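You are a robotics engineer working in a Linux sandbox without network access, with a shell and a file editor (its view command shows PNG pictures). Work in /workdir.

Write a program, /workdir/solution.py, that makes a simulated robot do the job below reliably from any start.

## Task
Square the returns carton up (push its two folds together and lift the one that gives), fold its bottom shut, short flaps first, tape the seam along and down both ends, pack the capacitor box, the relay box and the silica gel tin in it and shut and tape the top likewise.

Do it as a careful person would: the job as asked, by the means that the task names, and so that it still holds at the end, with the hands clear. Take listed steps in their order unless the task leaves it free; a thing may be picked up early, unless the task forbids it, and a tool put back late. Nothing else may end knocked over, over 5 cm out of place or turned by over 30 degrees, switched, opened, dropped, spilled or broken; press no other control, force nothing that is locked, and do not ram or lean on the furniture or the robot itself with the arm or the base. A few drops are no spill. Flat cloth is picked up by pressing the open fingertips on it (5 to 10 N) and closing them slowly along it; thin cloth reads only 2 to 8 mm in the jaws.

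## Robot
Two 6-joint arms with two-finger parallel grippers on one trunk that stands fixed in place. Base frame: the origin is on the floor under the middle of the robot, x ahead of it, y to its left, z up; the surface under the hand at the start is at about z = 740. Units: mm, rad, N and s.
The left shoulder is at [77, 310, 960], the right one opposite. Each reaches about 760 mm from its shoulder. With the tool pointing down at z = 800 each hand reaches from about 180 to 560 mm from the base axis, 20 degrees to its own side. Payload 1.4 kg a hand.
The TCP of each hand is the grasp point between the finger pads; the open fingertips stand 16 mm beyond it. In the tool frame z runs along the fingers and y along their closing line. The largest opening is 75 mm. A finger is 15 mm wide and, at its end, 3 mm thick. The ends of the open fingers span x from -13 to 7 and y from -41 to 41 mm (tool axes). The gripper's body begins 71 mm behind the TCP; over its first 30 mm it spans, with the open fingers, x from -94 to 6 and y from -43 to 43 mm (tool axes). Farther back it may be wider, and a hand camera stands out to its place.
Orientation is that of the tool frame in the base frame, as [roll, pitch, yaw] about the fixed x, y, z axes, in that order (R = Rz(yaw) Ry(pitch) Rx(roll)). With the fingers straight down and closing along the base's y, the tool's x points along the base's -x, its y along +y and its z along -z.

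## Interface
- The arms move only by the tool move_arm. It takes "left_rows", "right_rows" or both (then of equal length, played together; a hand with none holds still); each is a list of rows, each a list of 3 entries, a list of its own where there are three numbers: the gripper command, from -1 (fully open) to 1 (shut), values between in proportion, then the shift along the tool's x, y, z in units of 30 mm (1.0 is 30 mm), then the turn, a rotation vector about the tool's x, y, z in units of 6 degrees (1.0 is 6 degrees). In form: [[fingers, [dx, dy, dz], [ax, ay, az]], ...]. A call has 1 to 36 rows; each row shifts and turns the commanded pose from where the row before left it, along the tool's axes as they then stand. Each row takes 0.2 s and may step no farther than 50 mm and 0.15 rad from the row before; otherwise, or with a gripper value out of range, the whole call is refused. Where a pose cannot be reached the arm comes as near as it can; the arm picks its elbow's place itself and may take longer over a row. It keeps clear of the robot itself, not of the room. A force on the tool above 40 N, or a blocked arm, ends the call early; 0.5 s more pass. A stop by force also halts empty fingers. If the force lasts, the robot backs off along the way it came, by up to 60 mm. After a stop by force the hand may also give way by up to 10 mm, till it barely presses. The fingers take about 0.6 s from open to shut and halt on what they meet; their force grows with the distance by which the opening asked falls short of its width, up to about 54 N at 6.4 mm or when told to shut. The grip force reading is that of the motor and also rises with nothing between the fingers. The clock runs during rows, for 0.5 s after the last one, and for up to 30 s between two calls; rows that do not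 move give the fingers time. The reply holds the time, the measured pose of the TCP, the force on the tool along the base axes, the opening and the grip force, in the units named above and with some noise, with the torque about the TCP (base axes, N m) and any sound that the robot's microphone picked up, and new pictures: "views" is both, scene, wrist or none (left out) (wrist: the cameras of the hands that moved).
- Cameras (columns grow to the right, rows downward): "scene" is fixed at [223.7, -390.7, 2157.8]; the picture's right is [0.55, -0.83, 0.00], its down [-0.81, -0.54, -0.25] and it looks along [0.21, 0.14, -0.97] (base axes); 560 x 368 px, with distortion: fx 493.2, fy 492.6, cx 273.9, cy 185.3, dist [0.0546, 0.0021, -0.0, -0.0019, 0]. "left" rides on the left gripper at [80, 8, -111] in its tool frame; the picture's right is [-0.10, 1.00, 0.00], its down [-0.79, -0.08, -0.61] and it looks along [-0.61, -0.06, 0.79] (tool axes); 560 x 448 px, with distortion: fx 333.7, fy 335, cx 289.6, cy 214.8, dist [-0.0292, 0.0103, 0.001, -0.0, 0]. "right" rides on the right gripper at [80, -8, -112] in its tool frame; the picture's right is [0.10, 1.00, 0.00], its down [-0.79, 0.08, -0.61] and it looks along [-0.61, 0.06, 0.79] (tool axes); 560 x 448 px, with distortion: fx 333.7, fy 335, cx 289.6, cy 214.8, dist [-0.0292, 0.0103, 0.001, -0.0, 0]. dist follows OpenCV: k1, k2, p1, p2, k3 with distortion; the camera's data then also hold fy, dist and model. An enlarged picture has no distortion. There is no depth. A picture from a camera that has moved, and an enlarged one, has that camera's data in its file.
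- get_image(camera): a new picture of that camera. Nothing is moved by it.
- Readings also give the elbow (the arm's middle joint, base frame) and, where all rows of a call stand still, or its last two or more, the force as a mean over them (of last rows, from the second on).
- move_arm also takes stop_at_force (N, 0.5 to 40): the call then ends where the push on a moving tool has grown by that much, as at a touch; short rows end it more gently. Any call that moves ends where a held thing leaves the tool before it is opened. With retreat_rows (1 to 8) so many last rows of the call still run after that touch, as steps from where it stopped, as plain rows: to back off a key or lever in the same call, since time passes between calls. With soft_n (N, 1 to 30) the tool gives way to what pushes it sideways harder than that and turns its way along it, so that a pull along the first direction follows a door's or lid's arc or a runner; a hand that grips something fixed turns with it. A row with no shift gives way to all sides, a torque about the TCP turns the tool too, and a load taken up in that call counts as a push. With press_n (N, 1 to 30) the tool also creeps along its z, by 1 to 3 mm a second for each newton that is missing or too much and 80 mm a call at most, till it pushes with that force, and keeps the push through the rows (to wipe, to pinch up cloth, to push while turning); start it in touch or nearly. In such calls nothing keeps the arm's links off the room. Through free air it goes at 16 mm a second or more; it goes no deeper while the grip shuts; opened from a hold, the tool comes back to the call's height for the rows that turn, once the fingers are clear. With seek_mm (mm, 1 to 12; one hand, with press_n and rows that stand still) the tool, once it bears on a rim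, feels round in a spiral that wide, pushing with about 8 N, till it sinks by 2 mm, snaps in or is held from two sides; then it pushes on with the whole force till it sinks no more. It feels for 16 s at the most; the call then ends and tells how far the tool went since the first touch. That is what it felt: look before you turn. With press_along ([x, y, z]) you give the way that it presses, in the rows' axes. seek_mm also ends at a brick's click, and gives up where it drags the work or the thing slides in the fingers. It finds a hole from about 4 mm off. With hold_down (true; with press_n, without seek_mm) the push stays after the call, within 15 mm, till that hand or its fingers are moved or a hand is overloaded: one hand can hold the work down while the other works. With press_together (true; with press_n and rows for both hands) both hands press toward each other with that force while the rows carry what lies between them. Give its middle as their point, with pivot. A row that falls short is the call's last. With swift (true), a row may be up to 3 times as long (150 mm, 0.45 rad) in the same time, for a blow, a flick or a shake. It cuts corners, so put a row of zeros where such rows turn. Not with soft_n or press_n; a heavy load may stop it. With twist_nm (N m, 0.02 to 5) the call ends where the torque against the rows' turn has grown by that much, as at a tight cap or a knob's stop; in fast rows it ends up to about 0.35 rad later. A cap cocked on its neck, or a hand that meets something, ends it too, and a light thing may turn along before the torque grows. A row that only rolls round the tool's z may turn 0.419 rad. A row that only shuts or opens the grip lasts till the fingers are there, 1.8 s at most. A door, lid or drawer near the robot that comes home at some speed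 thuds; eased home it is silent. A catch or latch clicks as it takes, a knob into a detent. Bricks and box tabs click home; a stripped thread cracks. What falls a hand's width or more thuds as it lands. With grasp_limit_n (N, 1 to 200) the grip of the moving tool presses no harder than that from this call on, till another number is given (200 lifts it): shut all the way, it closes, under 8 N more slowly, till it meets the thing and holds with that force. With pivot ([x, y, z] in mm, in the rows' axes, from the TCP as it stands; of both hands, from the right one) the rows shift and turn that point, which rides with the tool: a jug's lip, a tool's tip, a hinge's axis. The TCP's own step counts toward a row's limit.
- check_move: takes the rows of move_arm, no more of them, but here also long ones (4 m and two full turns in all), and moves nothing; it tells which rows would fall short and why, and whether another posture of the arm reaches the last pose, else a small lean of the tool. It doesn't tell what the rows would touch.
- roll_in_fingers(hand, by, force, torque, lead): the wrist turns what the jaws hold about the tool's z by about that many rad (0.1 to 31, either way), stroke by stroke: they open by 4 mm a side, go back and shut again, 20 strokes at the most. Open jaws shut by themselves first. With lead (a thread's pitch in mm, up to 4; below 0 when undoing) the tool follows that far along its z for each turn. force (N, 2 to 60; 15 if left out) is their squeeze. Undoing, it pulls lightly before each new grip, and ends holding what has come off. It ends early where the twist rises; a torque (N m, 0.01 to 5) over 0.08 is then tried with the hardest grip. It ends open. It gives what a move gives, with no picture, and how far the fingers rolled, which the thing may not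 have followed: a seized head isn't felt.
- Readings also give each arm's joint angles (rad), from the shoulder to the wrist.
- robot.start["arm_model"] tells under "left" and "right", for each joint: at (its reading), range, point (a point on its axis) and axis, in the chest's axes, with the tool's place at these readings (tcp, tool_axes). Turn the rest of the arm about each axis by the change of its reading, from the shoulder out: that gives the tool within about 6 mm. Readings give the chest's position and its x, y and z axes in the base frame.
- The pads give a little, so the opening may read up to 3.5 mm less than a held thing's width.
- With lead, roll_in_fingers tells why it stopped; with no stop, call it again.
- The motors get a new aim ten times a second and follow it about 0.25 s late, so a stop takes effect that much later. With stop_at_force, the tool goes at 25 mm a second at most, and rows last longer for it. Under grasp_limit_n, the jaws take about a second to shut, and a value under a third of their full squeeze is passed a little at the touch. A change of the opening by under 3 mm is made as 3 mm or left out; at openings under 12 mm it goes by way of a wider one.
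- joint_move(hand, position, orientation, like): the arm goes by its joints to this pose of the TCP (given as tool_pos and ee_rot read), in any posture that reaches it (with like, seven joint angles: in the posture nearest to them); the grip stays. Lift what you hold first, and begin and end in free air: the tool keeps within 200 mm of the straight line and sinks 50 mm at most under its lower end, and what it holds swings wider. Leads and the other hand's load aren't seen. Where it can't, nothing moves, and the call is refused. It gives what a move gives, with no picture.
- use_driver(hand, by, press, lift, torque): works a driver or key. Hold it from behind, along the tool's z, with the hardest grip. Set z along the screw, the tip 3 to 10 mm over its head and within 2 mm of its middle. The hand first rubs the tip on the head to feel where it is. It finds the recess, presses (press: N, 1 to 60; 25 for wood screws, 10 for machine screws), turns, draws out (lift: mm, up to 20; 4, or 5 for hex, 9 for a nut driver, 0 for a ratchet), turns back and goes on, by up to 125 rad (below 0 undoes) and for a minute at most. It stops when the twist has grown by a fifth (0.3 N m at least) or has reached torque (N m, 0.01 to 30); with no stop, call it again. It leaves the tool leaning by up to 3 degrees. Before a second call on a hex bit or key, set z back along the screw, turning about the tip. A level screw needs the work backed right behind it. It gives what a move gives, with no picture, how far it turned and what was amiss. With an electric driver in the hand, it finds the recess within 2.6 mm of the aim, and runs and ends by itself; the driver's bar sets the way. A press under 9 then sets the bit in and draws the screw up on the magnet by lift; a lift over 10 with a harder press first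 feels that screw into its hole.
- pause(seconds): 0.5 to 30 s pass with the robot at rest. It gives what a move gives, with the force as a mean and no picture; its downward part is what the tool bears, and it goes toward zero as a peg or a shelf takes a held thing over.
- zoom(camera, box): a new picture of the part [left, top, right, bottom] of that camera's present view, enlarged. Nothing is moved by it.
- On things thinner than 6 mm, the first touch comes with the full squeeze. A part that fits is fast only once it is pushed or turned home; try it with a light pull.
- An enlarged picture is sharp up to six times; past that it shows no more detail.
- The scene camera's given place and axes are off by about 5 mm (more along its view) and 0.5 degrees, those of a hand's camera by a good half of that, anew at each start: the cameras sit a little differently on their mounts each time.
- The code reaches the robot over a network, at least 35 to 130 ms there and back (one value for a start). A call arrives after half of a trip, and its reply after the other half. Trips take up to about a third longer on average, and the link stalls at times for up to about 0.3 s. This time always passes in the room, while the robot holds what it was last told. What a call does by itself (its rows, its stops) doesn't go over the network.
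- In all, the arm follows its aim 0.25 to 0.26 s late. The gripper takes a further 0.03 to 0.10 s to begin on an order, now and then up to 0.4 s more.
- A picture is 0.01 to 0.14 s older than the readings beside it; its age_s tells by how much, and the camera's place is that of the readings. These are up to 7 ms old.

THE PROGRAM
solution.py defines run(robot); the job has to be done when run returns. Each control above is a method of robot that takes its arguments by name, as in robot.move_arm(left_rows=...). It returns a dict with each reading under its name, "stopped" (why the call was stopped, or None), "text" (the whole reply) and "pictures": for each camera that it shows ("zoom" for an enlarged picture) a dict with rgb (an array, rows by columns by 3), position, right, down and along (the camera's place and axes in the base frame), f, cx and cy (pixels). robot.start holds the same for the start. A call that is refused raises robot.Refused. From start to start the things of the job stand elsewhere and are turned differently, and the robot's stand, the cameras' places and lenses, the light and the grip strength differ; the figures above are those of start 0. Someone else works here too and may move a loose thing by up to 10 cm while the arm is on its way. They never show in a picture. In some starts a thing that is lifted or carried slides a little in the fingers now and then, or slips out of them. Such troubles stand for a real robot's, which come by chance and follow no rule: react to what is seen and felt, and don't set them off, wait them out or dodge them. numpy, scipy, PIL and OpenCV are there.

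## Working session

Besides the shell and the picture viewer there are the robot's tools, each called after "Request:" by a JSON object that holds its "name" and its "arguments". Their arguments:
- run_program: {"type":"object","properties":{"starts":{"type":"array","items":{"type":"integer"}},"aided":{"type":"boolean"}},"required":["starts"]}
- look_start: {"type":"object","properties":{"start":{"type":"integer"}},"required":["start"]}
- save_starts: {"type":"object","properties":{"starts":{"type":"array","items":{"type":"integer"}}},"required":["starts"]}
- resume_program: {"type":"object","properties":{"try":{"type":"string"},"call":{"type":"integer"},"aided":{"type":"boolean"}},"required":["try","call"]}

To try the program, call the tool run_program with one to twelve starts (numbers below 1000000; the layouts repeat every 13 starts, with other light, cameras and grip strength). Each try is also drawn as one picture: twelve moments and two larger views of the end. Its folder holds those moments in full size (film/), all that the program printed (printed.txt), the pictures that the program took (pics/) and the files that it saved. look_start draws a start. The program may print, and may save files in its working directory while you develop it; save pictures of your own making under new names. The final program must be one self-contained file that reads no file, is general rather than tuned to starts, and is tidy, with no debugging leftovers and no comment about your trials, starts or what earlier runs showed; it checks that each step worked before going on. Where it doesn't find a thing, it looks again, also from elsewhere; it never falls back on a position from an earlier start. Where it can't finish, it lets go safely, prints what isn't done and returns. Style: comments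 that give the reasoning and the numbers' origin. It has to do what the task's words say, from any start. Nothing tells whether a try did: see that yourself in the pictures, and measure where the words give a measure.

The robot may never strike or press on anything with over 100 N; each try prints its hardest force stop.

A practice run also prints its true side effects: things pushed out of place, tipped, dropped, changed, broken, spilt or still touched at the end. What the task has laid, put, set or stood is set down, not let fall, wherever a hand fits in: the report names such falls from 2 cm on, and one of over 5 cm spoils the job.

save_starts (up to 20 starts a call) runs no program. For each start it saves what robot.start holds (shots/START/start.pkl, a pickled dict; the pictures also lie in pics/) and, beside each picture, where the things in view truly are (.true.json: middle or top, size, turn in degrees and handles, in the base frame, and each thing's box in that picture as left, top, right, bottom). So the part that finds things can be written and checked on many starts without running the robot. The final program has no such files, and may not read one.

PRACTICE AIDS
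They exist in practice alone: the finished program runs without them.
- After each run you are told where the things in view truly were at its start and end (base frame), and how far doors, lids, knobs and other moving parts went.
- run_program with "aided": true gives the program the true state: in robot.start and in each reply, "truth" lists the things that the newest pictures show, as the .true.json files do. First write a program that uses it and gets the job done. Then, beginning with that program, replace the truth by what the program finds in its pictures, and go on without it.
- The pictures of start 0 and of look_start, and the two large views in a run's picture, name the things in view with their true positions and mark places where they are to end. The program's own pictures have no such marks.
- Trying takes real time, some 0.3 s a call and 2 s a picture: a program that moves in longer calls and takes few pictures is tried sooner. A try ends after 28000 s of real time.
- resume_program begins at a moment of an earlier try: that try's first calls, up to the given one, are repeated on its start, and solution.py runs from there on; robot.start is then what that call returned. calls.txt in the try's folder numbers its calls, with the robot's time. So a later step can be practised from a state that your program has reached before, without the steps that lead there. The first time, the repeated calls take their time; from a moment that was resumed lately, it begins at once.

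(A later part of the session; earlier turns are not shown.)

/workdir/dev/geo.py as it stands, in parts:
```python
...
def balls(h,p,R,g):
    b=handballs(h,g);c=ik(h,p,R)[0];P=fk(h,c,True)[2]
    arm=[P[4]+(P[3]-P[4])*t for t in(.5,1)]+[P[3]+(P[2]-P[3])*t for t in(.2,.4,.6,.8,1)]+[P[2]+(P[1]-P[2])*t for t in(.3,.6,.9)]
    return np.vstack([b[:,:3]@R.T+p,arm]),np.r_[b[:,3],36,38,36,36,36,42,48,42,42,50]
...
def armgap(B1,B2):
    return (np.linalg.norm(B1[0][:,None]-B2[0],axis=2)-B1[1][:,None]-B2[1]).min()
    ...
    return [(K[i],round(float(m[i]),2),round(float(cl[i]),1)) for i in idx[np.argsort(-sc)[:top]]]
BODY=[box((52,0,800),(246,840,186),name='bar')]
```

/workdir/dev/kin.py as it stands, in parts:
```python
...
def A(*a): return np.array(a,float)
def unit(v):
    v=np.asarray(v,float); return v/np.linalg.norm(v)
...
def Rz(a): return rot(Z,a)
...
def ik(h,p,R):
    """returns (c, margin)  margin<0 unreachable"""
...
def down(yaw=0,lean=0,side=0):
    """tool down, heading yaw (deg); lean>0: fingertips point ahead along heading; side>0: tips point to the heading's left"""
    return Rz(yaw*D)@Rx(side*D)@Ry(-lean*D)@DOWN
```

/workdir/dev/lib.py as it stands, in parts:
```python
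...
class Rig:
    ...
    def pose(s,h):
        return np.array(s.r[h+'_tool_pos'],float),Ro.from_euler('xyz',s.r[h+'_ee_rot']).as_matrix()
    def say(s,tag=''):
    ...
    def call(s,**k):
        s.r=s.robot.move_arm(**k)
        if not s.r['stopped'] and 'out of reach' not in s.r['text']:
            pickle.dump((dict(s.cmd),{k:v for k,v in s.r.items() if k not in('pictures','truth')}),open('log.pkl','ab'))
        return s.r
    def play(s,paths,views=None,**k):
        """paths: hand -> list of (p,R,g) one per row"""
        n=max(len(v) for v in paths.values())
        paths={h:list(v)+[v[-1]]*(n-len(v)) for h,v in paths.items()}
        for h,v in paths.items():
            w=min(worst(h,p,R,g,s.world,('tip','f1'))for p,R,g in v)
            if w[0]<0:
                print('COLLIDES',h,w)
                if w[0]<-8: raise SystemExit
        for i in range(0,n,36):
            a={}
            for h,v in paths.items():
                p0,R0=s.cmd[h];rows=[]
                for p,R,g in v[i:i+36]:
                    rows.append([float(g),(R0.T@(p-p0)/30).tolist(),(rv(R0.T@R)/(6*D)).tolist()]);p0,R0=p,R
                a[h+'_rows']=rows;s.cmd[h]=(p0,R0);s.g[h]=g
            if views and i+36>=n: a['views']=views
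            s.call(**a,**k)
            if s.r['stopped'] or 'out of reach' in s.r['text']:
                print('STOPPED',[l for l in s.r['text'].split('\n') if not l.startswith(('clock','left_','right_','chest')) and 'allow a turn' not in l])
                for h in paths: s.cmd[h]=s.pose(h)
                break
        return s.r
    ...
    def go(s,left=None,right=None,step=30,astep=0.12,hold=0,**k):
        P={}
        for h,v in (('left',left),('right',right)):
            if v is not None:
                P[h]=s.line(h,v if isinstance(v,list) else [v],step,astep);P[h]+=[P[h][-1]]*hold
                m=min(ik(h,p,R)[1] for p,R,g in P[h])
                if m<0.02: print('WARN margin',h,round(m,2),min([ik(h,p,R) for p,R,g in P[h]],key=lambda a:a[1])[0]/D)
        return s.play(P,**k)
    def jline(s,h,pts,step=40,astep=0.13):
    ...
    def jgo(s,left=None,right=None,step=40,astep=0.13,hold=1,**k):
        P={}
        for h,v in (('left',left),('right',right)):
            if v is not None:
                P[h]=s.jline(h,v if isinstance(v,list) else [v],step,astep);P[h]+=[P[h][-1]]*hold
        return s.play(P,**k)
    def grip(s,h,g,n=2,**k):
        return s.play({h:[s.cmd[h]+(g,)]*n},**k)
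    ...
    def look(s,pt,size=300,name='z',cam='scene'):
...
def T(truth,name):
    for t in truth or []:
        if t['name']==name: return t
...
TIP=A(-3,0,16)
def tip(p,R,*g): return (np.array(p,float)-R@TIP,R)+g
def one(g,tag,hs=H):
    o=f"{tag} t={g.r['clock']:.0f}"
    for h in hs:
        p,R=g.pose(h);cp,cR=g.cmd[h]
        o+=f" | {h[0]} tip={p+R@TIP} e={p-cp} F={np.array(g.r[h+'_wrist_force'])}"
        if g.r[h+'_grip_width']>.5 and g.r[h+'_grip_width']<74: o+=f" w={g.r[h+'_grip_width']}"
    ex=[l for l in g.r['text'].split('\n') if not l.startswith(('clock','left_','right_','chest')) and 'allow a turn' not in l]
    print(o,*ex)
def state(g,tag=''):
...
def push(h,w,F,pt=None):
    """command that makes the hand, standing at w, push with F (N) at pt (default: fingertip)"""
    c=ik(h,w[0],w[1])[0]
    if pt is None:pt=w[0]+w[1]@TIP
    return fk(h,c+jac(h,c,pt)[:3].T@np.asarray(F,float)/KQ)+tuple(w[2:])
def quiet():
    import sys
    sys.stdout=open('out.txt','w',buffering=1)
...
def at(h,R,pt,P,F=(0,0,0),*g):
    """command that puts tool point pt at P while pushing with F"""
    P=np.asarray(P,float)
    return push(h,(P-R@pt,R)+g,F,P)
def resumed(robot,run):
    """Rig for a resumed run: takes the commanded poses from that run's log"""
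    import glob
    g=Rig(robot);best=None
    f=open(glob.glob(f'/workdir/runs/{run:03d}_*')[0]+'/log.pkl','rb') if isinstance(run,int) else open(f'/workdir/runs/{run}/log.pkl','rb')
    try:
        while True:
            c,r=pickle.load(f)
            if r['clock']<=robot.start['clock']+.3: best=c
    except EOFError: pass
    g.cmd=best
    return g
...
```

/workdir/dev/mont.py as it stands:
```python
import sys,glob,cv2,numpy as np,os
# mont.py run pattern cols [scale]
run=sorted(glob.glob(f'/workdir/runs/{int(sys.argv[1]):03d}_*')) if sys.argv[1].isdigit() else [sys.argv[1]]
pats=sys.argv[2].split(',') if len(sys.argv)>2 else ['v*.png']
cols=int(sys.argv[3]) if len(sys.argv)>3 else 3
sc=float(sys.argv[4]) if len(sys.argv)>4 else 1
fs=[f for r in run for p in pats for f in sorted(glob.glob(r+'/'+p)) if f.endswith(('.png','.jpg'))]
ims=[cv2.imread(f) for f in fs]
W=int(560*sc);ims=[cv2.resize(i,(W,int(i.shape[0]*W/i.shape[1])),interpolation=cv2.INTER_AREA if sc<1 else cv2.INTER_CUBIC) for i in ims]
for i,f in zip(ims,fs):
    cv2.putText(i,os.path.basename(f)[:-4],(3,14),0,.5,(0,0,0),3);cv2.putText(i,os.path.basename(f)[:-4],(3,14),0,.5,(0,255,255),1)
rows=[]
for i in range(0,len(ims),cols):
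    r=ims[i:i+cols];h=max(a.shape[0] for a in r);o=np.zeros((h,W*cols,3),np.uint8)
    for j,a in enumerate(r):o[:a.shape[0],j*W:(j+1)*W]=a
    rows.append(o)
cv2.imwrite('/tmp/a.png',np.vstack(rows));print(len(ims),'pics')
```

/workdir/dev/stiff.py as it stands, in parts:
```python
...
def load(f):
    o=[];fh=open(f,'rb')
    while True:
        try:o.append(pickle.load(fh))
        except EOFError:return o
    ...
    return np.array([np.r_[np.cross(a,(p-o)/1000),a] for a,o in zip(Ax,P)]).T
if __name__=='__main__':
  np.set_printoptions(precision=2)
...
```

```bash
cd /workdir; cat runs/024_*/out.txt
```

```text
0 802 45 left hand would fall short: row 13, 14, 15, 16, 17, 18, 19, 20, 21, 22, 23, 24, 25, 26, 27, 28, 29, 30, 31, 32, 33 (row 13: the arm would meet the robot's body; short by 11.0 mm and 0.0 rad; no clear posture reaches the last pose from here)
-100 802 45 left hand would fall short: row 13, 14, 15, 16, 17, 18, 19, 20, 21, 22, 23, 24, 25, 26, 27, 28, 29, 30, 31, 32, 33 (row 13: the arm would meet the robot's body; short by 11.0 mm and 0.0 rad; no clear 
100 802 45 left hand would fall short: row 13, 14, 15, 16, 17, 18, 19, 20, 21, 22, 23, 24, 25, 26, 27, 28, 29, 30, 31, 32, 33 (row 13: the arm would meet the robot's body; short by 11.0 mm and 0.0 rad; no clear 
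0 780 45 left hand would fall short: row 13, 14, 15, 16, 17, 18, 19, 20, 21, 22, 23, 24, 25, 26, 27, 28, 29, 30, 31, 32, 33 (row 13: the arm would meet the robot's body; short by 11.0 mm and 0.0 rad; no clear 
0 850 45 left hand would fall short: row 30, 31, 32, 33 (row 30: the arm would meet the robot's body; short by 7.0 mm and 0.0 rad; no clear posture reaches the last pose from here)
0 880 45 every row is in reach
0 802 60 left hand would fall short: row 12, 13, 14, 15, 16, 17, 18, 19, 20, 21, 22, 23, 24, 25, 26, 27, 28, 29, 30, 31, 32, 33 (row 12: the arm would meet the robot's body; short by 4.0 mm and 0.0 rad; no cle
0 802 30 left hand would fall short: row 14, 15, 16, 17, 18, 19, 20, 21, 22, 23, 24, 25, 26, 27, 28, 29, 30, 31, 32, 33 (row 14: the arm would meet the robot's body; short by 9.0 mm and 0.0 rad; no clear postu
0 800 0 left hand would fall short: row 31, 32, 33 (row 31: the arm would meet the robot's body; short by 3.0 mm and 0.0 rad; no clear posture reaches the last pose from here)
0 760 0 left hand would fall short: row 31, 32, 33 (row 31: the arm would meet the robot's body; short by 3.0 mm and 0.0 rad; no clear posture reaches the last pose from here; it does with the tool turned by 
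0 860 0 left hand would fall short: row 32, 33 (row 32: the arm would meet the robot's body; short by 11.0 mm and 0.0 rad; no clear posture reaches the last pose from here)
-100 760 0 left hand would fall short: row 1, 2, 3, 4, 32, 33 (row 1: the arm can't take that pose from this posture; short by 35.0 mm and 0.0 rad; no clear posture reaches the last pose from here; it does with 
100 760 0 left hand would fall short: row 32, 33 (row 32: the arm would meet the robot's body; short by 11.0 mm and 0.0 rad; no clear posture reaches the last pose from here; it does with the tool turned by [0.
-100 830 70 left hand would fall short: row 13, 14, 15, 16, 17, 18, 19, 20, 21, 22, 23, 24, 25, 26, 27, 28, 29, 30, 31, 32, 33 (row 13: the arm would meet the robot's body; short by 9.0 mm and 0.0 rad; no clear p
WARN target margin left -0.36 [330. 330. 900.] [ 29.4  26.  106.1  88.3 -49.  138.4]
```

```bash
cd /workdir; sed -i "s/BODY=\[box((52,0,800),(246,840,186),name='bar')\]/BODY=[box((43,0,747),(228,840,200),name='bar')]/" dev/geo.py
cat > dev/steps.py <<'E'
from lib import *
def frame(g,tag=''):
    t=T(state(g,tag),'returns carton');return A(*t['centre'][:2],740),t['yaw']+90
def axes(C,yaw):
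    u=Rz((yaw-90)*D)@X;v=np.cross(Z,u)
    return u,v,lambda a,b,c:C+a*u+b*v+c*Z
def anchor(g,hs=H):
    for h in hs:g.cmd[h]=g.pose(h)
def drag(g,C1,yaw1,n=3,spots=((-60,-40),(230,-40))):
    C,yaw=frame(g);u,v,P=axes(C,yaw)
    R={'left':down(-30,15),'right':down(0,15)}
    g.jgo(**{h:[tip(P(*s,100),R[h],1),tip(P(*s,28),R[h],1)] for h,s in zip(H,spots)},hold=2)
    g.go(left=(None,),right=(None,),hold=6,press_n=n);one(g,'pressed');anchor(g)
    z={h:(g.pose(h)[0]+g.pose(h)[1]@TIP)[2]-740 for h in H}
    W=[axes(C+(C1-C)*t,yaw+(yaw1-yaw)*t)[2] for t in np.linspace(0,1,6)[1:]]
    g.go(**{h:[tip(w(*s,z[h]),R[h]) for w in W] for h,s in zip(H,spots)},step=12,hold=2,press_n=n);one(g,'dragged');anchor(g)
    g.go(**{h:(g.cmd[h][0]+60*Z,) for h in H},hold=1);one(g,'up');anchor(g)
    return z
def square(g):
    C,yaw=frame(g);u,v,P=axes(C,yaw)
    RL=down(yaw,5,-33);RR=down(yaw,10,-20)
    PT=A(-3,5,6)
    g.jgo(left=tip(P(-134,0,70),RL,1),right=tip(P(305,0,70),RR,1))
    g.go(left=tip(P(-134,0,20),RL),right=tip(P(305,0,20),RR),hold=1);one(g,'pre')
    z={}
    for h in H:
        g.go(**{h:(g.cmd[h][0]-35*Z,)},step=4,stop_at_force=5);one(g,'touch',[h]);z[h]=(g.pose(h)[0]+g.pose(h)[1]@TIP)[2]-740
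    L=lambda f:push('left',tip(P(-123,0,z['left']+1),RL),f*u-3*Z)
    def Rr(z,f,du=0):
        c=A(290+du,z);d=unit(c-A(-120,0))
        return at('right',RR,PT,P(c[0],0,c[1]),-f*(d[0]*u+d[1]*Z))
    z0=z['right']+10
    g.go(left=L(0),right=Rr(z0,0,0),hold=1,step=4)
    g.go(left=L(4),right=Rr(z0,7,0),hold=1,step=4);one(g,'touch')
    for f in (12,17,22,28):
        g.go(left=L(f*.8),right=Rr(z0+20,f),hold=1,step=6);one(g,f);t=state(g)
        if T(t,'returns carton left wall')['now']>4:break
    else: raise SystemExit
    C,yaw=frame(g);u,v,P=axes(C,yaw)
    def arc(a,f):
        c=A(117+167*np.cos(a*D),3+167*np.sin(a*D));d=unit(c-A(-120,0));c=c+d*3
        return at('right',RR,PT,P(c[0],0,c[1]),-f*(d[0]*u+d[1]*Z))
    S=((14,12),(20,10),(30,9),(45,7),(60,5),(75,3),(88,1))
    paths={'left':[],'right':[]}
    for a in range(12,90,3):
        f=np.interp(a,*zip(*S));paths['left'].append(L(f*.5)+(1,));paths['right'].append(arc(a,f)+(1,))
    g.go(left=paths['left'][0],right=paths['right'][0],step=12)
    g.play(paths);one(g,'arc');state(g)
    g.go(left=[tip(P(-145,0,z['left']+4),RL),tip(P(-150,0,80),RL)],step=20,hold=1)
    return RR,PT
def standup(g,RR,PT):
    C,yaw=frame(g);u,v,P=axes(C,yaw)
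    RP=down(yaw,45)
    g.jgo(left=[(P(-175,-100,130),RP,-.5),(P(-150,-160,80),RP,-.5),(P(-118,-160,70),RP,-.5)]);state(g,'pre')
    g.go(left=[(P(-118,-116,62),RP,-.5)],step=15,hold=1);one(g,'in');state(g)
    g.grip('left',1,grasp_limit_n=4);one(g,'pinch');state(g)
    g.go(right=[at('right',RR,PT,P(150,0,180))],step=15,hold=1);state(g,'right off')
    g.jgo(right=[(P(190,-100,160),RP,-.5),(P(160,-160,80),RP,-.5),(P(118,-160,70),RP,-.5)]);state(g,'pre')
    g.go(right=[(P(118,-116,62),RP,-.5)],step=15,hold=1);one(g,'in');state(g)
    g.grip('right',1,grasp_limit_n=4);one(g,'pinch');state(g)
    g.look(P(0,0,50),500,'s')
    r=np.hypot(252,62);a0=np.arctan2(62,252)
    for ph in (15,30,45,60,75,90):
        R=down(yaw,45-ph/3);b=-116+ph*.8;z=r*np.sin(a0+ph*D) if ph<76 else r+8
        g.go(left=(P(-118,b,z),R),right=(P(118,b,z),R),step=15,hold=1);one(g,ph);state(g)
    g.look(P(0,0,150),500,'s')
    g.go(left=(P(-118,b,250),R),right=(P(118,b,250),R),step=5,hold=1);one(g,'down');state(g)
    g.go(left=(None,None,-1),right=(None,None,-1),hold=4);state(g,'open')
    g.look(P(0,0,150),500,'s')
E
cat > solution.py <<'E'
import sys; sys.path.insert(0,'/workdir/dev')
from steps import *
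def run(robot):
    quiet()
    g=Rig(robot)
    g.jgo(right=(A(300,-450,950),down(-20),1),left=(A(300,250,950),down(0),1))
    drag(g,A(500,-150,740),0)
    standup(g,*square(g))
E
```

```text
(no output)
```

Request:
{"name": "run_program", "arguments": {"starts": [5], "aided": true}}

```text
start 5: the program ran to its end; ended at 38 s after 27 calls; force stops 0; side effects: w carton back is still touched; w carton left is still touched; picture: runs/025_start5/film.png
truly, at the start (base frame, mm): returns carton middle [468.0, -130.0, 742.0], turned -85.0 degrees; capacitor box middle [630.0, 83.0, 769.0], turned -83.0 degrees; returns carton inside top [424.0, -133.0, 828.0], turned -85.0 degrees; relay box middle [538.0, 147.0, 766.0], turned -92.0 degrees; silica gel tin middle [425.0, 216.0, 771.0], turned 142.0 degrees; returns carton left bottom flap middle [376.0, -102.0, 749.0], turned to 0.0 degrees (shut 90.0, open 0.0); returns carton front bottom flap middle [375.0, -137.0, 742.0], turned to 0.0 degrees (shut 90.0, open 0.0); returns carton left wall middle [466.0, -95.0, 749.0], turned to 2.0 degrees (shut 90.0, open 0.0); returns carton back bottom flap middle [389.0, -306.0, 752.0], turned to 0.0 degrees (shut 90.0, open 0.0); returns carton back wall middle [482.0, -299.0, 752.0], turned to 178.0 degrees (shut 90.0, open 0.0); returns carton left top flap middle [555.0, -87.0, 749.0], turned to 0.0 degrees (shut 90.0, open 0.0); returns carton front top flap middle [562.0, -122.0, 742.0], turned to 0.0 degrees (shut 90.0, open 0.0); returns carton back top flap middle [576.0, -291.0, 752.0], turned to 0.0 degrees (shut 90.0, open 0.0); returns board middle [536.0, 147.0, 744.0], turned -92.0 degrees
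truly, at the end (base frame, mm): returns carton middle [458.0, -79.0, 778.0], turned -81.0 degrees; capacitor box middle [630.0, 83.0, 769.0], turned -83.0 degrees; relay box middle [538.0, 147.0, 766.0], turned -92.0 degrees; silica gel tin middle [425.0, 216.0, 771.0], turned 142.0 degrees; returns carton left wall middle [445.0, 11.0, 889.0], turned to 85.1 degrees (shut 90.0, open 0.0); returns carton right wall middle [481.0, -223.0, 831.0], turned to 85.1 degrees (shut 90.0, open 0.0); returns carton left bottom flap middle [357.0, -3.0, 890.0], turned to 0.0 degrees (shut 90.0, open 0.0); returns carton back wall middle [468.0, -134.0, 942.0], turned to 94.9 degrees (shut 90.0, open 0.0); returns carton left top flap middle [534.0, 24.0, 889.0], turned to 0.0 degrees (shut 90.0, open 0.0); returns carton right bottom flap middle [392.0, -237.0, 831.0], turned to 0.0 degrees (shut 90.0, open 0.0); returns carton back bottom flap middle [375.0, -148.0, 943.0], turned to 0.0 degrees (shut 90.0, open 0.0); returns carton back top flap middle [560.0, -120.0, 942.0], turned to 0.0 degrees (shut 90.0, open 0.0); returns board middle [536.0, 147.0, 744.0], turned -92.0 degrees; returns carton front bottom flap middle [366.0, -93.0, 778.0], turned to 0.4 degrees (shut 90.0, open 0.0); returns carton front top flap middle [551.0, -65.0, 777.0], turned to 0.2 degrees (shut 90.0, open 0.0); red tape gun middle [549.0, -589.0, 769.0], turned 5.0 degrees
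truly, parts that move: returns carton left bottom flap turns from 90 (shut) to 0 (open) degrees: 0 at the start, 0 to 0 on the way, 0 at the end; returns carton front bottom flap turns from 90 (shut) to 0 (open) degrees: 0 at the start, 0 to 0.4 on the way, 0.4 at the end; returns carton left wall turns from 90 (shut) to 0 (open) degrees: 2 at the start, 2 to 85.1 on the way, 85.1 at the end; returns carton back bottom flap turns from 90 (shut) to 0 (open) degrees: 0 at the start, 0 to 0 on the way, 0 at the end; returns carton back wall turns from 90 (shut) to 0 (open) degrees: 178 at the start, 94.9 to 178 on the way, 94.9 at the end; returns carton left top flap turns from 90 (shut) to 0 (open) degrees: 0 at the start, 0 to 0 on the way, 0 at the end; returns carton front top flap turns from 90 (shut) to 0 (open) degrees: 0 at the start, 0 to 0.2 on the way, 0.2 at the end; returns carton back top flap turns from 90 (shut) to 0 (open) degrees: 0 at the start, 0 to 0 on the way, 0 at the end
```

```bash
cd /workdir; cut -c1-200 runs/025_*/out.txt; python3 dev/mont.py 25 'v*.png' 3 .8
```

```text
   STATE  C=[468.0, -130.0, 742.0] yaw=-85.0 tilt=0 LW=2
pressed t=8 | l tip=[423.1 -74.3 761.2] e=[ 0.2 -0.6 -6.8] F=[-1.9  2.1  0.2] | r tip=[ 449.1 -363.6  760.6] e=[ 0.9 -1.  -7.4] F=[-0.9  0.5  0.8]
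WARN margin left 0.0 [-44.5  82.5  15.5  67.4   3.7 -14. ]
dragged t=10 | l tip=[460.2 -95.  766.4] e=[ 0.2 -4.7  5.1] F=[-2.4  0.   3.5] | r tip=[ 459.  -377.3  755.1] e=[-0.9  2.6 -5.4] F=[-3.4  1.4  4.3]
WARN margin left -0.05 [-44.5  76.4  13.8  74.4   2.9 -14.3]
STOPPED ["left hand out of reach, approached as far as the arm can: row 1 (row 1: the arm can't take that pose from this posture; short by 20.0 mm and 0.0 rad)"]
up t=11 | l tip=[455.  -87.7 763.6] e=[0. 0. 0.] F=[-1.2  0.9 -2.4] | r tip=[ 461.1 -377.6  782.9] e=[0. 0. 0.] F=[ 1.7  0.3 -0.7] left hand out of reach, approached as far as the arm can: row 1 (row 
   STATE  C=[469.0, -130.0, 742.0] yaw=-86.0 tilt=0 LW=2
pre t=15 | l tip=[465.    2.7 769.7] e=[ 5.  -1.   9.6] F=[ 0.5 -0.3  0. ] | r tip=[ 491.6 -435.7  761.3] e=[ 1.3 -1.4  1.3] F=[0.4 0.1 0. ]
STOPPED ["stopped in row 5 (left hand): the force on the tool changed by as much as was asked; the commanded pose now lies on the row's line, as far along as the tool got"]
touch t=17 | l tip=[464.3   2.4 754.1] e=[0. 0. 0.] F=[0.  0.7 1.4] stopped in row 5 (left hand): the force on the tool changed by as much as was asked; the commanded pose now lies on the row's line, 
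STOPPED ["stopped in row 7 (right hand): the force on the tool changed by as much as was asked; the commanded pose now lies on the row's line, as far along as the tool got"]
touch t=19 | r tip=[ 491.  -436.5  742.8] e=[0. 0. 0.] F=[2.4 1.  0.3] stopped in row 7 (right hand): the force on the tool changed by as much as was asked; the commanded pose now lies on the row's li
touch t=22 | l tip=[458.   -7.7 753.8] e=[-0.4  4.2 -1.9] F=[-1.1  3.5  2.8] | r tip=[ 495.2 -419.2  743.2] e=[  2.8 -13.8   4.3] F=[ 0.6 -5.5 -0.1]
12 t=24 | l tip=[456.4  -8.3 754.6] e=[ 0.7 15.6 -9.4] F=[1.9 6.9 1.6] | r tip=[ 496.6 -415.3  758.8] e=[  4.2 -26.    3.8] F=[  1.5 -10.2  -0.4]
   STATE  C=[469.0, -123.0, 747.0] yaw=-85.0 tilt=2 LW=2
17 t=25 | l tip=[454.2  -8.9 754.9] e=[  0.9  23.2 -15.3] F=[ 3.2 10.   0.7] | r tip=[ 498.2 -412.1  760.3] e=[  6.2 -38.9   8. ] F=[  2.3 -14.9  -0.7]
   STATE  C=[468.0, -122.0, 748.0] yaw=-84.0 tilt=2 LW=2
22 t=27 | l tip=[453.2  -9.1 755.1] e=[  2.3  30.8 -21.5] F=[ 0.  14.7  0.1] | r tip=[ 501.4 -409.   760.4] e=[ 10.2 -51.8   9.8] F=[  1.3 -18.1   0.5]
   STATE  C=[469.0, -121.0, 748.0] yaw=-84.0 tilt=2 LW=2
28 t=28 | l tip=[445.9  -7.5 755.2] e=[ -1.4  41.2 -29.2] F=[ 1.6 19.5  2.2] | r tip=[ 505.2 -401.8  758.7] e=[ 15.3 -64.2   8.9] F=[  3.3 -21.5   1. ]
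   STATE  C=[465.0, -117.0, 742.0] yaw=-82.0 tilt=0 LW=8
   STATE  C=[465.0, -117.0, 742.0] yaw=-82.0 tilt=0 LW=8
arc t=36 | l tip=[442.7   9.  752.9] e=[-4.5  1.1  2.1] F=[-1.8  0.7  2.5] | r tip=[ 484.9 -256.6  907. ] e=[ 0.2 -8.1  4.4] F=[-3.9 -3.4  0.8]
   STATE  C=[462.0, -110.0, 743.0] yaw=-81.0 tilt=1 LW=83
   STATE  C=[458.0, -79.0, 778.0] yaw=-81.0 tilt=14 LW=85
COLLIDES left (np.float64(-33.7), 'bar', 'cam')Traceback (most recent call last):
  File "/workdir/dev/mont.py", line 17, in <module>
    cv2.imwrite('/tmp/a.png',np.vstack(rows));print(len(ims),'pics')
                             ~~~~~~~~~^^^^^^
    return _nx.concatenate(arrs, 0, dtype=dtype, casting=casting)
           ~~~~~~~~~~~~~~~^^^^^^^^^^^^^^^^^^^^^^^^^^^^^^^^^^^^^^^
ValueError: need at least one array to concatenate
```

```bash
cd /workdir; python3 - <<'E'
s=open('dev/steps.py').read()
s=s.replace("g.go(left=[tip(P(-145,0,z['left']+4),RL),tip(P(-150,0,80),RL)],step=20,hold=1)",
"C,yaw=frame(g);u,v,P=axes(C,yaw)\n    g.go(right=arc(82,0),hold=1);g.go(left=[tip(P(-150,0,z['left']+12),RL),tip(P(-170,0,80),RL)],step=12,hold=1)")
s=s.replace("P(-150,-160,80)","P(-150,-157,90)").replace("P(-118,-160,70)","P(-118,-157,70)").replace("P(160,-160,80)","P(160,-157,90)").replace("P(118,-160,70)","P(118,-157,70)")
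open('dev/steps.py','w').write(s)
E
cat > solution.py <<'E'
import sys; sys.path.insert(0,'/workdir/dev')
from steps import *
def run(robot):
    quiet()
    g=Rig(robot)
    g.jgo(right=(A(300,-450,950),down(-20),1),left=(A(300,250,950),down(0),1))
    g.world=[TABLE]
    standup(g,*square(g))
E
```

```text
(no output)
```

Request:
{"name": "run_program", "arguments": {"starts": [6], "aided": true}}

```text
start 6: the program ran to its end; ended at 63 s after 55 calls; force stops 0; side effects: none; picture: runs/026_start6/film.png
truly, at the start (base frame, mm): returns carton middle [491.0, -7.0, 742.0], turned -85.0 degrees; capacitor box middle [599.0, 328.0, 769.0], turned -21.0 degrees; returns carton inside top [446.0, -11.0, 828.0], turned -85.0 degrees; relay box middle [494.0, 263.0, 766.0], turned -79.0 degrees; silica gel tin middle [611.0, 190.0, 769.0], turned -178.0 degrees; returns carton front bottom flap middle [397.0, -15.0, 742.0], turned to 0.0 degrees (shut 90.0, open 0.0); returns carton left bottom flap middle [398.0, 21.0, 749.0], turned to 0.0 degrees (shut 90.0, open 0.0); returns carton back bottom flap middle [412.0, -184.0, 752.0], turned to 0.0 degrees (shut 90.0, open 0.0); returns carton left wall middle [488.0, 28.0, 749.0], turned to 2.0 degrees (shut 90.0, open 0.0); returns carton back wall middle [505.0, -176.0, 752.0], turned to 178.0 degrees (shut 90.0, open 0.0); returns carton left top flap middle [578.0, 36.0, 749.0], turned to 0.0 degrees (shut 90.0, open 0.0); returns carton front top flap middle [584.0, 1.0, 742.0], turned to 0.0 degrees (shut 90.0, open 0.0); returns board middle [492.0, 263.0, 744.0], turned -79.0 degrees; returns carton back top flap middle [599.0, -168.0, 752.0], turned to 0.0 degrees (shut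 90.0, open 0.0)
truly, at the end (base frame, mm): returns carton middle [501.0, 66.0, 746.0], turned -67.0 degrees; capacitor box middle [599.0, 328.0, 769.0], turned -21.0 degrees; returns carton inside top [461.0, 46.0, 833.0], turned -67.0 degrees; relay box middle [494.0, 263.0, 766.0], turned -79.0 degrees; silica gel tin middle [616.0, 212.0, 771.0], turned 162.0 degrees; returns carton back bottom flap middle [479.0, -124.0, 783.0], turned to -0.0 degrees (shut 90.0, open 0.0); returns carton back wall middle [566.0, -88.0, 783.0], turned to 166.6 degrees (shut 90.0, open 0.0); returns carton left wall middle [487.0, 100.0, 771.0], turned to 13.4 degrees (shut 90.0, open 0.0); returns carton left bottom flap middle [404.0, 66.0, 771.0], turned to 0.1 degrees (shut 90.0, open 0.0); returns carton front bottom flap middle [415.0, 30.0, 746.0], turned to -0.0 degrees (shut 90.0, open 0.0); returns carton left top flap middle [570.0, 135.0, 771.0], turned to 0.5 degrees (shut 90.0, open 0.0); returns board middle [492.0, 263.0, 744.0], turned -79.0 degrees; returns carton back top flap middle [652.0, -51.0, 783.0], turned to 0.0 degrees (shut 90.0, open 0.0); returns carton front top flap middle [588.0, 102.0, 746.0], turned to 0.2 degrees (shut 90.0, open 0.0); leaflet middle [861.0, -127.0, 873.0], turned -102.0 degrees
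truly, parts that move: returns carton front bottom flap turns from 90 (shut) to 0 (open) degrees: 0 at the start, 0 to 0 on the way, -0 at the end; returns carton left bottom flap turns from 90 (shut) to 0 (open) degrees: 0 at the start, 0 to 0.1 on the way, 0.1 at the end; returns carton back bottom flap turns from 90 (shut) to 0 (open) degrees: 0 at the start, 0 to 0 on the way, -0 at the end; returns carton left wall turns from 90 (shut) to 0 (open) degrees: 2 at the start, 2 to 80.8 on the way, 13.4 at the end; returns carton back wall turns from 90 (shut) to 0 (open) degrees: 178 at the start, 99.3 to 178 on the way, 166.6 at the end; returns carton left top flap turns from 90 (shut) to 0 (open) degrees: 0 at the start, 0 to 0.7 on the way, 0.5 at the end; returns carton front top flap turns from 90 (shut) to 0 (open) degrees: 0 at the start, 0 to 0.5 on the way, 0.2 at the end; returns carton back top flap turns from 90 (shut) to 0 (open) degrees: 0 at the start, 0 to 0 on the way, 0 at the end
```

```bash
cd /workdir; cut -c1-160 runs/026_*/out.txt | tail -n +8; python3 dev/mont.py 26 'v*.png' 3 .8
```

```text
12 t=16 | l tip=[476.3 111.9 742.8] e=[-0.1 14.8 -9.6] F=[1.8 7.8 2.1] | r tip=[ 518.2 -292.   761.1] e=[  1.9 -28.1   3.5] F=[ 2.6 -8.5 -0.7]
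   STATE  C=[490.0, -5.0, 747.0] yaw=-85.0 tilt=2 LW=2
17 t=18 | l tip=[475.8 111.2 743.2] e=[  1.1  23.  -15.5] F=[ 0.7 11.9  1.3] | r tip=[ 518.9 -289.   762.4] e=[  4.4 -41.8   6.7] F=[  4.5 -14.4   0.7]
   STATE  C=[490.0, -4.0, 748.0] yaw=-85.0 tilt=3 LW=2
22 t=19 | l tip=[473.9 110.8 743.3] e=[  1.3  31.2 -22. ] F=[ 0.5 16.9  2.3] | r tip=[ 517.4 -286.1  759.9] e=[  5.  -55.6   5. ] F=[  4.8 -18.4   1.5]
   STATE  C=[489.0, -4.0, 742.0] yaw=-85.0 tilt=0 LW=8
   STATE  C=[489.0, -4.0, 742.0] yaw=-85.0 tilt=0 LW=8
arc t=26 | l tip=[473.2 120.8 741.5] e=[-4.  -0.6  2.3] F=[-1.3  1.7  4.6] | r tip=[ 527.9 -143.4  908.8] e=[24.3 -7.1  5.3] F=[-3.6 -5.3  2.8]
   STATE  C=[498.0, 2.0, 743.0] yaw=-80.0 tilt=0 LW=81
   STATE  C=[498.0, 2.0, 743.0] yaw=-80.0 tilt=0 LW=81
WARN margin right -0.11 [ 24.9  68.7  13.8  94.5 -22.1  17.6]
   STATE  C=[490.0, 58.0, 784.0] yaw=-80.0 tilt=16 LW=72
STOPPED ["left hand out of reach, approached as far as the arm can: row 10 (row 10: the arm would meet the robot's body; short by 16.0 mm and 0.0 rad)"]
   STATE pre C=[469.0, 54.0, 746.0] yaw=-69.0 tilt=2 LW=16
in t=35 | l tip=[367.2 157.6 792.3] e=[-1.3  1.1 -0.5] F=[-0.8  0.9  0.3] w=56.2 | r tip=[ 548.  -138.9  897.2] e=[31.3 11.7 -1.6] F=[-2.2 -1.8 -2.2]
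   STATE  C=[469.0, 54.0, 746.0] yaw=-69.0 tilt=2 LW=16
pinch t=39 | l tip=[367.8 157.6 792.7] e=[-0.8  1.1 -0.2] F=[ 0.6 -0.6  0. ] | r tip=[ 548.  -138.7  897.1] e=[31.3 11.9 -1.7] F=[-1.5 -2.3 -1.3]
   STATE  C=[469.0, 54.0, 746.0] yaw=-69.0 tilt=2 LW=16
WARN margin right -0.15 [ 30.   68.5  13.8  96.8 -22.3  23.1]
   STATE right off C=[469.0, 54.0, 746.0] yaw=-69.0 tilt=2 LW=16
   STATE pre C=[469.0, 54.0, 746.0] yaw=-69.0 tilt=2 LW=16
in t=45 | l tip=[367.7 157.7 792.7] e=[-0.9  1.2 -0.2] F=[ 0.5  0.3 -0.7] | r tip=[407.4 -77.1 792.5] e=[-2.1 -1.  -0.3] F=[-2.  -1.   0.3] w=56.2
   STATE  C=[501.0, 66.0, 746.0] yaw=-67.0 tilt=2 LW=13
pinch t=50 | l tip=[367.7 157.7 792.6] e=[-0.9  1.2 -0.3] F=[-0.3 -0.2  0.2] | r tip=[408.3 -76.7 792.9] e=[-1.2 -0.6  0.1] F=[ 0.3  0.1 -0.2]
   STATE  C=[501.0, 66.0, 746.0] yaw=-67.0 tilt=2 LW=13
15 t=52 | l tip=[377.9 158.8 855.2] e=[-1.7  0.4  0.3] F=[ 0.3  0.3 -1.4] | r tip=[418.6 -75.2 854.5] e=[-1.9 -1.1 -0.3] F=[ 0.1 -1.  -1. ]
   STATE  C=[501.0, 66.0, 746.0] yaw=-67.0 tilt=2 LW=13
30 t=53 | l tip=[389.8 159.9 907.9] e=[-0.7 -0.4 -0.5] F=[-1.8  0.2  0. ] | r tip=[430.3 -71.8 906.9] e=[-1.1  0.3 -1.5] F=[-1.6 -2.1 -0.5]
   STATE  C=[501.0, 66.0, 746.0] yaw=-67.0 tilt=2 LW=13
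45 t=55 | l tip=[399.3 161.5 950.4] e=[-1.9 -0.8  0.7] F=[-1.8  0.4 -1.1] | r tip=[441.9 -70.8 949.7] e=[-0.3 -0.5 -0. ] F=[-1.4  0.  -0.6]
   STATE  C=[501.0, 66.0, 746.0] yaw=-67.0 tilt=2 LW=13
60 t=56 | l tip=[411.  162.7 976.6] e=[-1.  -1.5  0.5] F=[-1.   1.4 -0.1] | r tip=[451.6 -68.9 975.9] e=[-1.3 -0.5 -0.1] F=[-2.3 -1.1 -0.6]
   STATE  C=[501.0, 66.0, 746.0] yaw=-67.0 tilt=2 LW=13
75 t=57 | l tip=[420.9 166.2 984.5] e=[-1.7  0.1 -1. ] F=[-2.8  1.3 -0.5] | r tip=[463.9 -66.9 986.2] e=[ 0.3 -0.5  0.7] F=[-2.7 -2.  -2.6]
   STATE  C=[501.0, 66.0, 746.0] yaw=-67.0 tilt=2 LW=13
WARN margin right -0.14 [29.9 56.  13.8 96.1 -5.1 19.3]
STOPPED ['right hand out of reach, approached as far as the arm can: row 1 (row 1: joint 4 at its end (1 is at the shoulder); short by 3.0 mm and 0.017 rad)']
90 t=58 | l tip=[430.8 167.4 993.4] e=[0. 0. 0.] F=[-3.5  1.6 -2.7] | r tip=[487.8 -56.5 995.6] e=[0. 0. 0.] F=[-4.5 -3.  -3.2] right hand out of reach, approac
   STATE  C=[501.0, 66.0, 746.0] yaw=-67.0 tilt=2 LW=13
down t=60 | l tip=[433.4 168.2 975.2] e=[ 0.3  0.4 -0.1] F=[ 0.7 -0.2  1.2] | r tip=[467.6 -67.6 971. ] e=[-6.3 -3.  -4.2] F=[3.1 1.6 0.6]
   STATE  C=[501.0, 66.0, 746.0] yaw=-67.0 tilt=2 LW=13
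   STATE open C=[501.0, 66.0, 746.0] yaw=-67.0 tilt=2 LW=13
3 pics
```

```bash
cd /workdir; cat > dev/mock.py <<'E'
import sys,pickle,os,glob,importlib.util
sys.path.insert(0,'/workdir/dev')
import lib
from lib import *
class Mock:
    """kinematic stand-in: catches reach and collision warnings before a real try"""
    def __init__(s,start,run=None,clock=None):
        s.start=pickle.load(open(f'/workdir/shots/{start}/start.pkl','rb'))
        import json
        s.truth=json.load(open(f'/workdir/shots/{start}/pics/000_scene.true.json'))
        if isinstance(s.truth,dict):s.truth=s.truth['things']
        for t in s.truth:
            if t['name'].endswith('left wall'):t['now']=10
        if run:
            f=open(glob.glob(f'/workdir/runs/{run:03d}_*')[0]+'/log.pkl','rb')
            try:
                while True:
                    c,r=pickle.load(f)
                    if r['clock']<=clock+.3:s.start.update(r)
            except EOFError:pass
        s.r={k:v for k,v in s.start.items() if k!='pictures'};s.r['text']='';s.r['stopped']=None
    def move_arm(s,**k):
        r=dict(s.r)
        for h in H:
            p=A(*r[h+'_tool_pos']);R=Ro.from_euler('xyz',r[h+'_ee_rot']).as_matrix()
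            rows=k.get(h+'_rows',[])
            if 'stop_at_force' in k:rows=rows[:len(rows)//2]
            for g,d,a in rows:
                assert np.linalg.norm(d)*30<=50 and np.linalg.norm(a)*6*D<=.15,(d,a)
                p=p+R@A(*d)*30;R=R@Ro.from_rotvec(A(*a)*6*D).as_matrix()
            r[h+'_tool_pos']=p;r[h+'_ee_rot']=Ro.from_matrix(R).as_euler('xyz')
        r['clock']+=.5+.2*max(len(k.get(h+'_rows',[])) for h in H);s.r=r;return r
    def check_move(s,**k):return {'truth':s.truth,'text':''}
    def pause(s,**k):return s.r
    def get_image(s,camera):return {'pictures':{camera:s.start['pictures'][camera]}}
    def zoom(s,camera,box):return {'pictures':{'zoom':s.start['pictures'][camera]}}
    def joint_move(s,hand,position,orientation,**k):
        s.r=dict(s.r);s.r[hand+'_tool_pos']=position;s.r[hand+'_ee_rot']=orientation;return s.r
if __name__=='__main__':
    os.makedirs('/tmp/mock',exist_ok=True);os.chdir('/tmp/mock')
    sp=importlib.util.spec_from_file_location('sol','/workdir/solution.py');m=importlib.util.module_from_spec(sp);sp.loader.exec_module(m)
    a=sys.argv[1:]
    try:m.run(Mock(int(a[0]),*([int(a[1]),float(a[2])] if len(a)>1 else [])))
    finally:
        sys.stdout=sys.__stdout__;L=open('out.txt').read().split('\n');last=''
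        for l in L:
            if l.startswith(('WARN','COLL')):print(l.replace('np.float64','')[:120],'  after',last[:20])
            elif not l.startswith('   STATE'):last=l
        print('mock end',L[-3][:30] if len(L)>2 else '')
E
python3 - <<'E'
s=open('/workdir/dev/steps.py').read()
a=s.index("    def arc(a,f):");b=s.index("def standup")
s=s[:a]+'''    def arc(a,f,dz=0):
        c=A(117+167*np.cos(a*D),3+167*np.sin(a*D));d=unit(c-A(-120,0));c=c+d*3
        R=down(yaw,np.interp(a,(10,90),(10,LE)),np.interp(a,(30,90),(-20,-50)))
        return at('right',R,PT,P(c[0],0,c[1]),-f*(d[0]*u+d[1]*Z)-dz*Z)
    LE=45
    S=((14,12),(20,10),(30,9),(45,7),(60,5),(75,3),(90,0))
    paths={'left':[],'right':[]}
    for a in range(12,91,3):
        f=np.interp(a,*zip(*S));paths['left'].append(L(f*.5)+(1,));paths['right'].append(arc(a,f,np.interp(a,(60,90),(0,6)))+(1,))
    g.go(left=paths['left'][0],right=paths['right'][0],step=12)
    g.play(paths);one(g,'arc');state(g)
    g.go(left=[tip(P(-150,0,z['left']+4),RL)],step=12,hold=1);one(g,'back');state(g)
    g.go(left=[tip(P(-165,0,90),RL)],step=20,hold=1)
'''+s[b:]
s=s.replace("def standup(g,RR,PT)","def standup(g)").replace("g.go(right=[at('right',RR,PT,P(150,0,180))],step=15,hold=1)","g.go(right=(g.cmd['right'][0]+30*Z+30*u,),step=15,hold=1)")
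s=s.replace("R=down(yaw,45-ph/3);b=-116+ph*.8","R=down(yaw,45-ph/4);b=-116+ph*.8")
s=s.replace("g.jgo(left=[(P(-175,-100,130),RP,-.5),(P(-150,-157,90),RP,-.5),(P(-118,-157,70),RP,-.5)])","g.jgo(left=[(P(-175,-100,130),RP,-.5),(P(-150,-155,100),RP,-.5),(P(-118,-155,76),RP,-.5)])")
s=s.replace("(P(160,-157,90),RP,-.5),(P(118,-157,70),RP,-.5)","(P(160,-155,100),RP,-.5),(P(118,-155,76),RP,-.5)")
open('/workdir/dev/steps.py','w').write(s)
s=open('/workdir/dev/lib.py').read()
s=s.replace("""            if w[0]<0:
""","""            m=min((ik(h,p,R)for p,R,g in v),key=lambda a:a[1])
            if m[1]<.02:print('WARN reach',h,round(m[1],2),m[0]/D)
            if w[0]<0:
""").replace("""                m=min(ik(h,p,R)[1] for p,R,g in P[h])
                if m<0.02: print('WARN margin',h,round(m,2),min([ik(h,p,R) for p,R,g in P[h]],key=lambda a:a[1])[0]/D)
""","")
s=s.replace("""        for i in range(0,n,36):
            a={}""","""        full={h:paths.get(h,[s.cmd[h]+(s.g[h],)]*n) for h in H}
        ag=min(armgap(balls('left',*a),balls('right',*b)) for a,b in zip(full['left'],full['right']))
        if ag<5:print('WARN arms',round(ag))
        for i in range(0,n,36):
            a={}""")
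open('/workdir/dev/lib.py','w').write(s)
E
cat > solution.py <<'E'
import sys; sys.path.insert(0,'/workdir/dev')
from steps import *
def run(robot):
    quiet()
    g=Rig(robot)
    g.jgo(right=(A(300,-450,950),down(-20),1),left=(A(300,250,950),down(0),1))
    square(g);standup(g)
E
python3 dev/mock.py 6
```

```text
mock end    STATE  C=[491.0, -7.0, 742.
```

Request:
{"name": "run_program", "arguments": {"starts": [6], "aided": true}}

```text
start 6: the program ran to its end; ended at 65 s after 57 calls; force stops 0; side effects: none; picture: runs/027_start6/film.png
truly, at the start (base frame, mm): returns carton middle [491.0, -7.0, 742.0], turned -85.0 degrees; capacitor box middle [599.0, 328.0, 769.0], turned -21.0 degrees; returns carton inside top [446.0, -11.0, 828.0], turned -85.0 degrees; relay box middle [494.0, 263.0, 766.0], turned -79.0 degrees; silica gel tin middle [611.0, 190.0, 769.0], turned -178.0 degrees; returns carton front bottom flap middle [397.0, -15.0, 742.0], turned to 0.0 degrees (shut 90.0, open 0.0); returns carton left bottom flap middle [398.0, 21.0, 749.0], turned to 0.0 degrees (shut 90.0, open 0.0); returns carton back bottom flap middle [412.0, -184.0, 752.0], turned to 0.0 degrees (shut 90.0, open 0.0); returns carton left wall middle [488.0, 28.0, 749.0], turned to 2.0 degrees (shut 90.0, open 0.0); returns carton back wall middle [505.0, -176.0, 752.0], turned to 178.0 degrees (shut 90.0, open 0.0); returns carton left top flap middle [578.0, 36.0, 749.0], turned to 0.0 degrees (shut 90.0, open 0.0); returns carton front top flap middle [584.0, 1.0, 742.0], turned to 0.0 degrees (shut 90.0, open 0.0); returns board middle [492.0, 263.0, 744.0], turned -79.0 degrees; returns carton back top flap middle [599.0, -168.0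, 752.0], turned to 0.0 degrees (shut 90.0, open 0.0)
truly, at the end (base frame, mm): returns carton middle [483.0, 82.0, 764.0], turned -69.0 degrees; capacitor box middle [599.0, 328.0, 769.0], turned -21.0 degrees; returns carton inside top [448.0, 51.0, 849.0], turned -69.0 degrees; relay box middle [495.0, 263.0, 766.0], turned -79.0 degrees; silica gel tin middle [615.0, 190.0, 769.0], turned 178.0 degrees; returns carton left wall middle [472.0, 112.0, 790.0], turned to 10.7 degrees (shut 90.0, open 0.0); returns carton back bottom flap middle [458.0, -111.0, 768.0], turned to -0.1 degrees (shut 90.0, open 0.0); returns carton left bottom flap middle [388.0, 80.0, 790.0], turned to -0.1 degrees (shut 90.0, open 0.0); returns carton back wall middle [546.0, -77.0, 768.0], turned to 169.3 degrees (shut 90.0, open 0.0); returns carton left top flap middle [555.0, 145.0, 790.0], turned to -0.1 degrees (shut 90.0, open 0.0); returns carton front bottom flap middle [396.0, 48.0, 765.0], turned to 0.7 degrees (shut 90.0, open 0.0); returns board middle [492.0, 263.0, 744.0], turned -79.0 degrees; returns carton front top flap middle [571.0, 116.0, 765.0], turned to 0.7 degrees (shut 90.0, open 0.0); returns carton back top flap middle [633.0, -43.0, 768.0], turned to 0.0 degrees (shut 90.0, open 0.0); leaflet middle [861.0, -127.0, 873.0], turned -102.0 degrees
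truly, parts that move: returns carton front bottom flap turns from 90 (shut) to 0 (open) degrees: 0 at the start, 0 to 1 on the way, 0.7 at the end; returns carton left bottom flap turns from 90 (shut) to 0 (open) degrees: 0 at the start, -0.1 to 0 on the way, -0.1 at the end; returns carton back bottom flap turns from 90 (shut) to 0 (open) degrees: 0 at the start, -0.2 to 0 on the way, -0.1 at the end; returns carton left wall turns from 90 (shut) to 0 (open) degrees: 2 at the start, 2 to 79.1 on the way, 10.7 at the end; returns carton back wall turns from 90 (shut) to 0 (open) degrees: 178 at the start, 100.9 to 178 on the way, 169.3 at the end; returns carton left top flap turns from 90 (shut) to 0 (open) degrees: 0 at the start, -0.1 to 0.8 on the way, -0.1 at the end; returns carton front top flap turns from 90 (shut) to 0 (open) degrees: 0 at the start, 0 to 0.8 on the way, 0.7 at the end; returns carton back top flap turns from 90 (shut) to 0 (open) degrees: 0 at the start, 0 to 0 on the way, 0 at the end
```

```bash
cd /workdir; cut -c1-160 runs/027_*/out.txt | tail -n +14; python3 dev/mont.py 27 'v*.png' 3 .8
```

```text
28 t=21 | l tip=[469.  112.1 744.2] e=[ -0.8  42.1 -29.2] F=[ 0.4 20.7  1.4] | r tip=[ 517.7 -279.8  759.4] e=[  8.4 -69.6   4.2] F=[  4.7 -22.    1.1]
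   STATE  C=[484.0, 0.0, 742.0] yaw=-84.0 tilt=0 LW=7
   STATE  C=[484.0, 0.0, 742.0] yaw=-84.0 tilt=0 LW=7
arc t=29 | l tip=[468.  124.8 741.3] e=[-2.3 -1.8  2.9] F=[1.5 2.6 4.9] | r tip=[ 499.4 -143.1  917.9] e=[ -1.9 -21.5  19.8] F=[-4.4 -4.9 11. ]
   STATE  C=[482.0, 4.0, 743.0] yaw=-84.0 tilt=1 LW=79
back t=30 | l tip=[468.4 151.2 743. ] e=[ 0.1  1.9 -3. ] F=[-1.2  0.6 -2.1] | r tip=[ 502.7 -136.6  913.4] e=[  1.3 -15.3  15.5] F=[-0.4 -4.8  6.4]
   STATE  C=[482.0, 30.0, 742.0] yaw=-84.0 tilt=0 LW=72
   STATE  C=[481.0, 60.0, 781.0] yaw=-84.0 tilt=19 LW=78
COLLIDES left (np.float64(-4.7), 'bar', 'cam')
STOPPED ["left hand out of reach, approached as far as the arm can: row 10 (row 10: the arm would meet the robot's body; short by 11.0 mm and 0.0 rad)"]
   STATE pre C=[436.0, 80.0, 766.0] yaw=-67.0 tilt=12 FBF=1 LW=19
in t=37 | l tip=[368.  167.4 793.3] e=[1.3 0.8 0.4] F=[-0.7  1.8  0.8] w=55.8 | r tip=[ 501.5 -123.5  898.6] e=[ 0.2 -3.2  1.7] F=[0.3 0.  0.6]
   STATE  C=[442.0, 73.0, 764.0] yaw=-68.0 tilt=9 FBF=1 LW=16
pinch t=41 | l tip=[367.9 167.5 793.2] e=[1.2 0.9 0.3] F=[ 0.   0.9 -0.6] | r tip=[ 501.3 -123.5  898.3] e=[-0.  -3.2  1.4] F=[-0.7 -0.4  1.4]
   STATE  C=[446.0, 73.0, 763.0] yaw=-70.0 tilt=10 LW=15
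   STATE right off C=[446.0, 73.0, 763.0] yaw=-70.0 tilt=10 LW=15
   STATE pre C=[450.0, 74.0, 764.0] yaw=-71.0 tilt=11 LW=13
in t=47 | l tip=[368.1 167.5 792.4] e=[ 1.4  0.9 -0.4] F=[ 0.6  0.4 -0.2] | r tip=[389.9 -70.7 792. ] e=[-1.5 -2.5 -0.8] F=[-3.5 -1.7  1.6] w=56.2
   STATE  C=[483.0, 82.0, 764.0] yaw=-69.0 tilt=9 LW=9
pinch t=52 | l tip=[368.1 167.4 792.4] e=[ 1.4  0.8 -0.4] F=[-0.7  0.2  0.1] | r tip=[391.3 -69.9 792. ] e=[-0.1 -1.8 -0.8] F=[0.6 0.3 0.2]
   STATE  C=[483.0, 82.0, 764.0] yaw=-69.0 tilt=11 LW=11
15 t=53 | l tip=[378.4 169.2 855.1] e=[ 0.4  1.3 -0.1] F=[-0.4  0.3 -0.6] | r tip=[402.2 -67.2 851.8] e=[-0.5 -0.3 -3.3] F=[-0.5 -0.7 -0.1]
   STATE  C=[483.0, 82.0, 764.0] yaw=-69.0 tilt=11 LW=11
30 t=55 | l tip=[389.2 170.2 909.4] e=[-0.1  1.1  0.5] F=[ 0.   0.8 -1.1] | r tip=[416.  -66.7 906.9] e=[ 2.1 -1.  -2. ] F=[-1.  -0.2 -0.6]
   STATE  C=[483.0, 82.0, 764.0] yaw=-69.0 tilt=11 LW=11
45 t=57 | l tip=[400.9 171.7 951.6] e=[0.4 1.4 1.1] F=[-2.8  1.1 -2.2] | r tip=[425.8 -65.5 950.3] e=[ 0.6 -1.  -0.1] F=[-1.6 -1.6 -0.7]
   STATE  C=[483.0, 82.0, 764.0] yaw=-69.0 tilt=11 LW=11
60 t=58 | l tip=[412.4 173.4 977.4] e=[0.8 2.  0.5] F=[-2.   1.8 -0.9] | r tip=[437.5 -64.7 977.1] e=[ 1.2 -1.4  0.2] F=[-1.9 -1.2 -0.9]
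   STATE  C=[483.0, 82.0, 764.0] yaw=-69.0 tilt=11 LW=11
75 t=59 | l tip=[423.1 174.3 987. ] e=[0.3 1.8 0.4] F=[ 1.8 -1.1  1. ] | r tip=[448.1 -63.2 986.3] e=[ 0.7 -1.1 -0.2] F=[-1.7 -1.4 -1.1]
   STATE  C=[483.0, 82.0, 764.0] yaw=-69.0 tilt=11 LW=11
90 t=60 | l tip=[433.8 176.1 994.2] e=[-0.1  2.3  0.2] F=[-1.9 -0.1 -1.5] | r tip=[459.3 -62.5 993.2] e=[ 0.7 -1.5 -0.7] F=[-2.1 -1.3 -1.6]
   STATE  C=[483.0, 82.0, 764.0] yaw=-69.0 tilt=11 LW=11
down t=62 | l tip=[433.9 175.  977.1] e=[-0.   1.2  0.7] F=[ 1.4 -0.4  0. ] | r tip=[457.8 -63.6 975.6] e=[-0.7 -2.5 -0.8] F=[1.4 1.8 1.5]
   STATE  C=[483.0, 82.0, 764.0] yaw=-69.0 tilt=11 LW=11
   STATE open C=[483.0, 82.0, 764.0] yaw=-69.0 tilt=11 LW=11
3 pics
```

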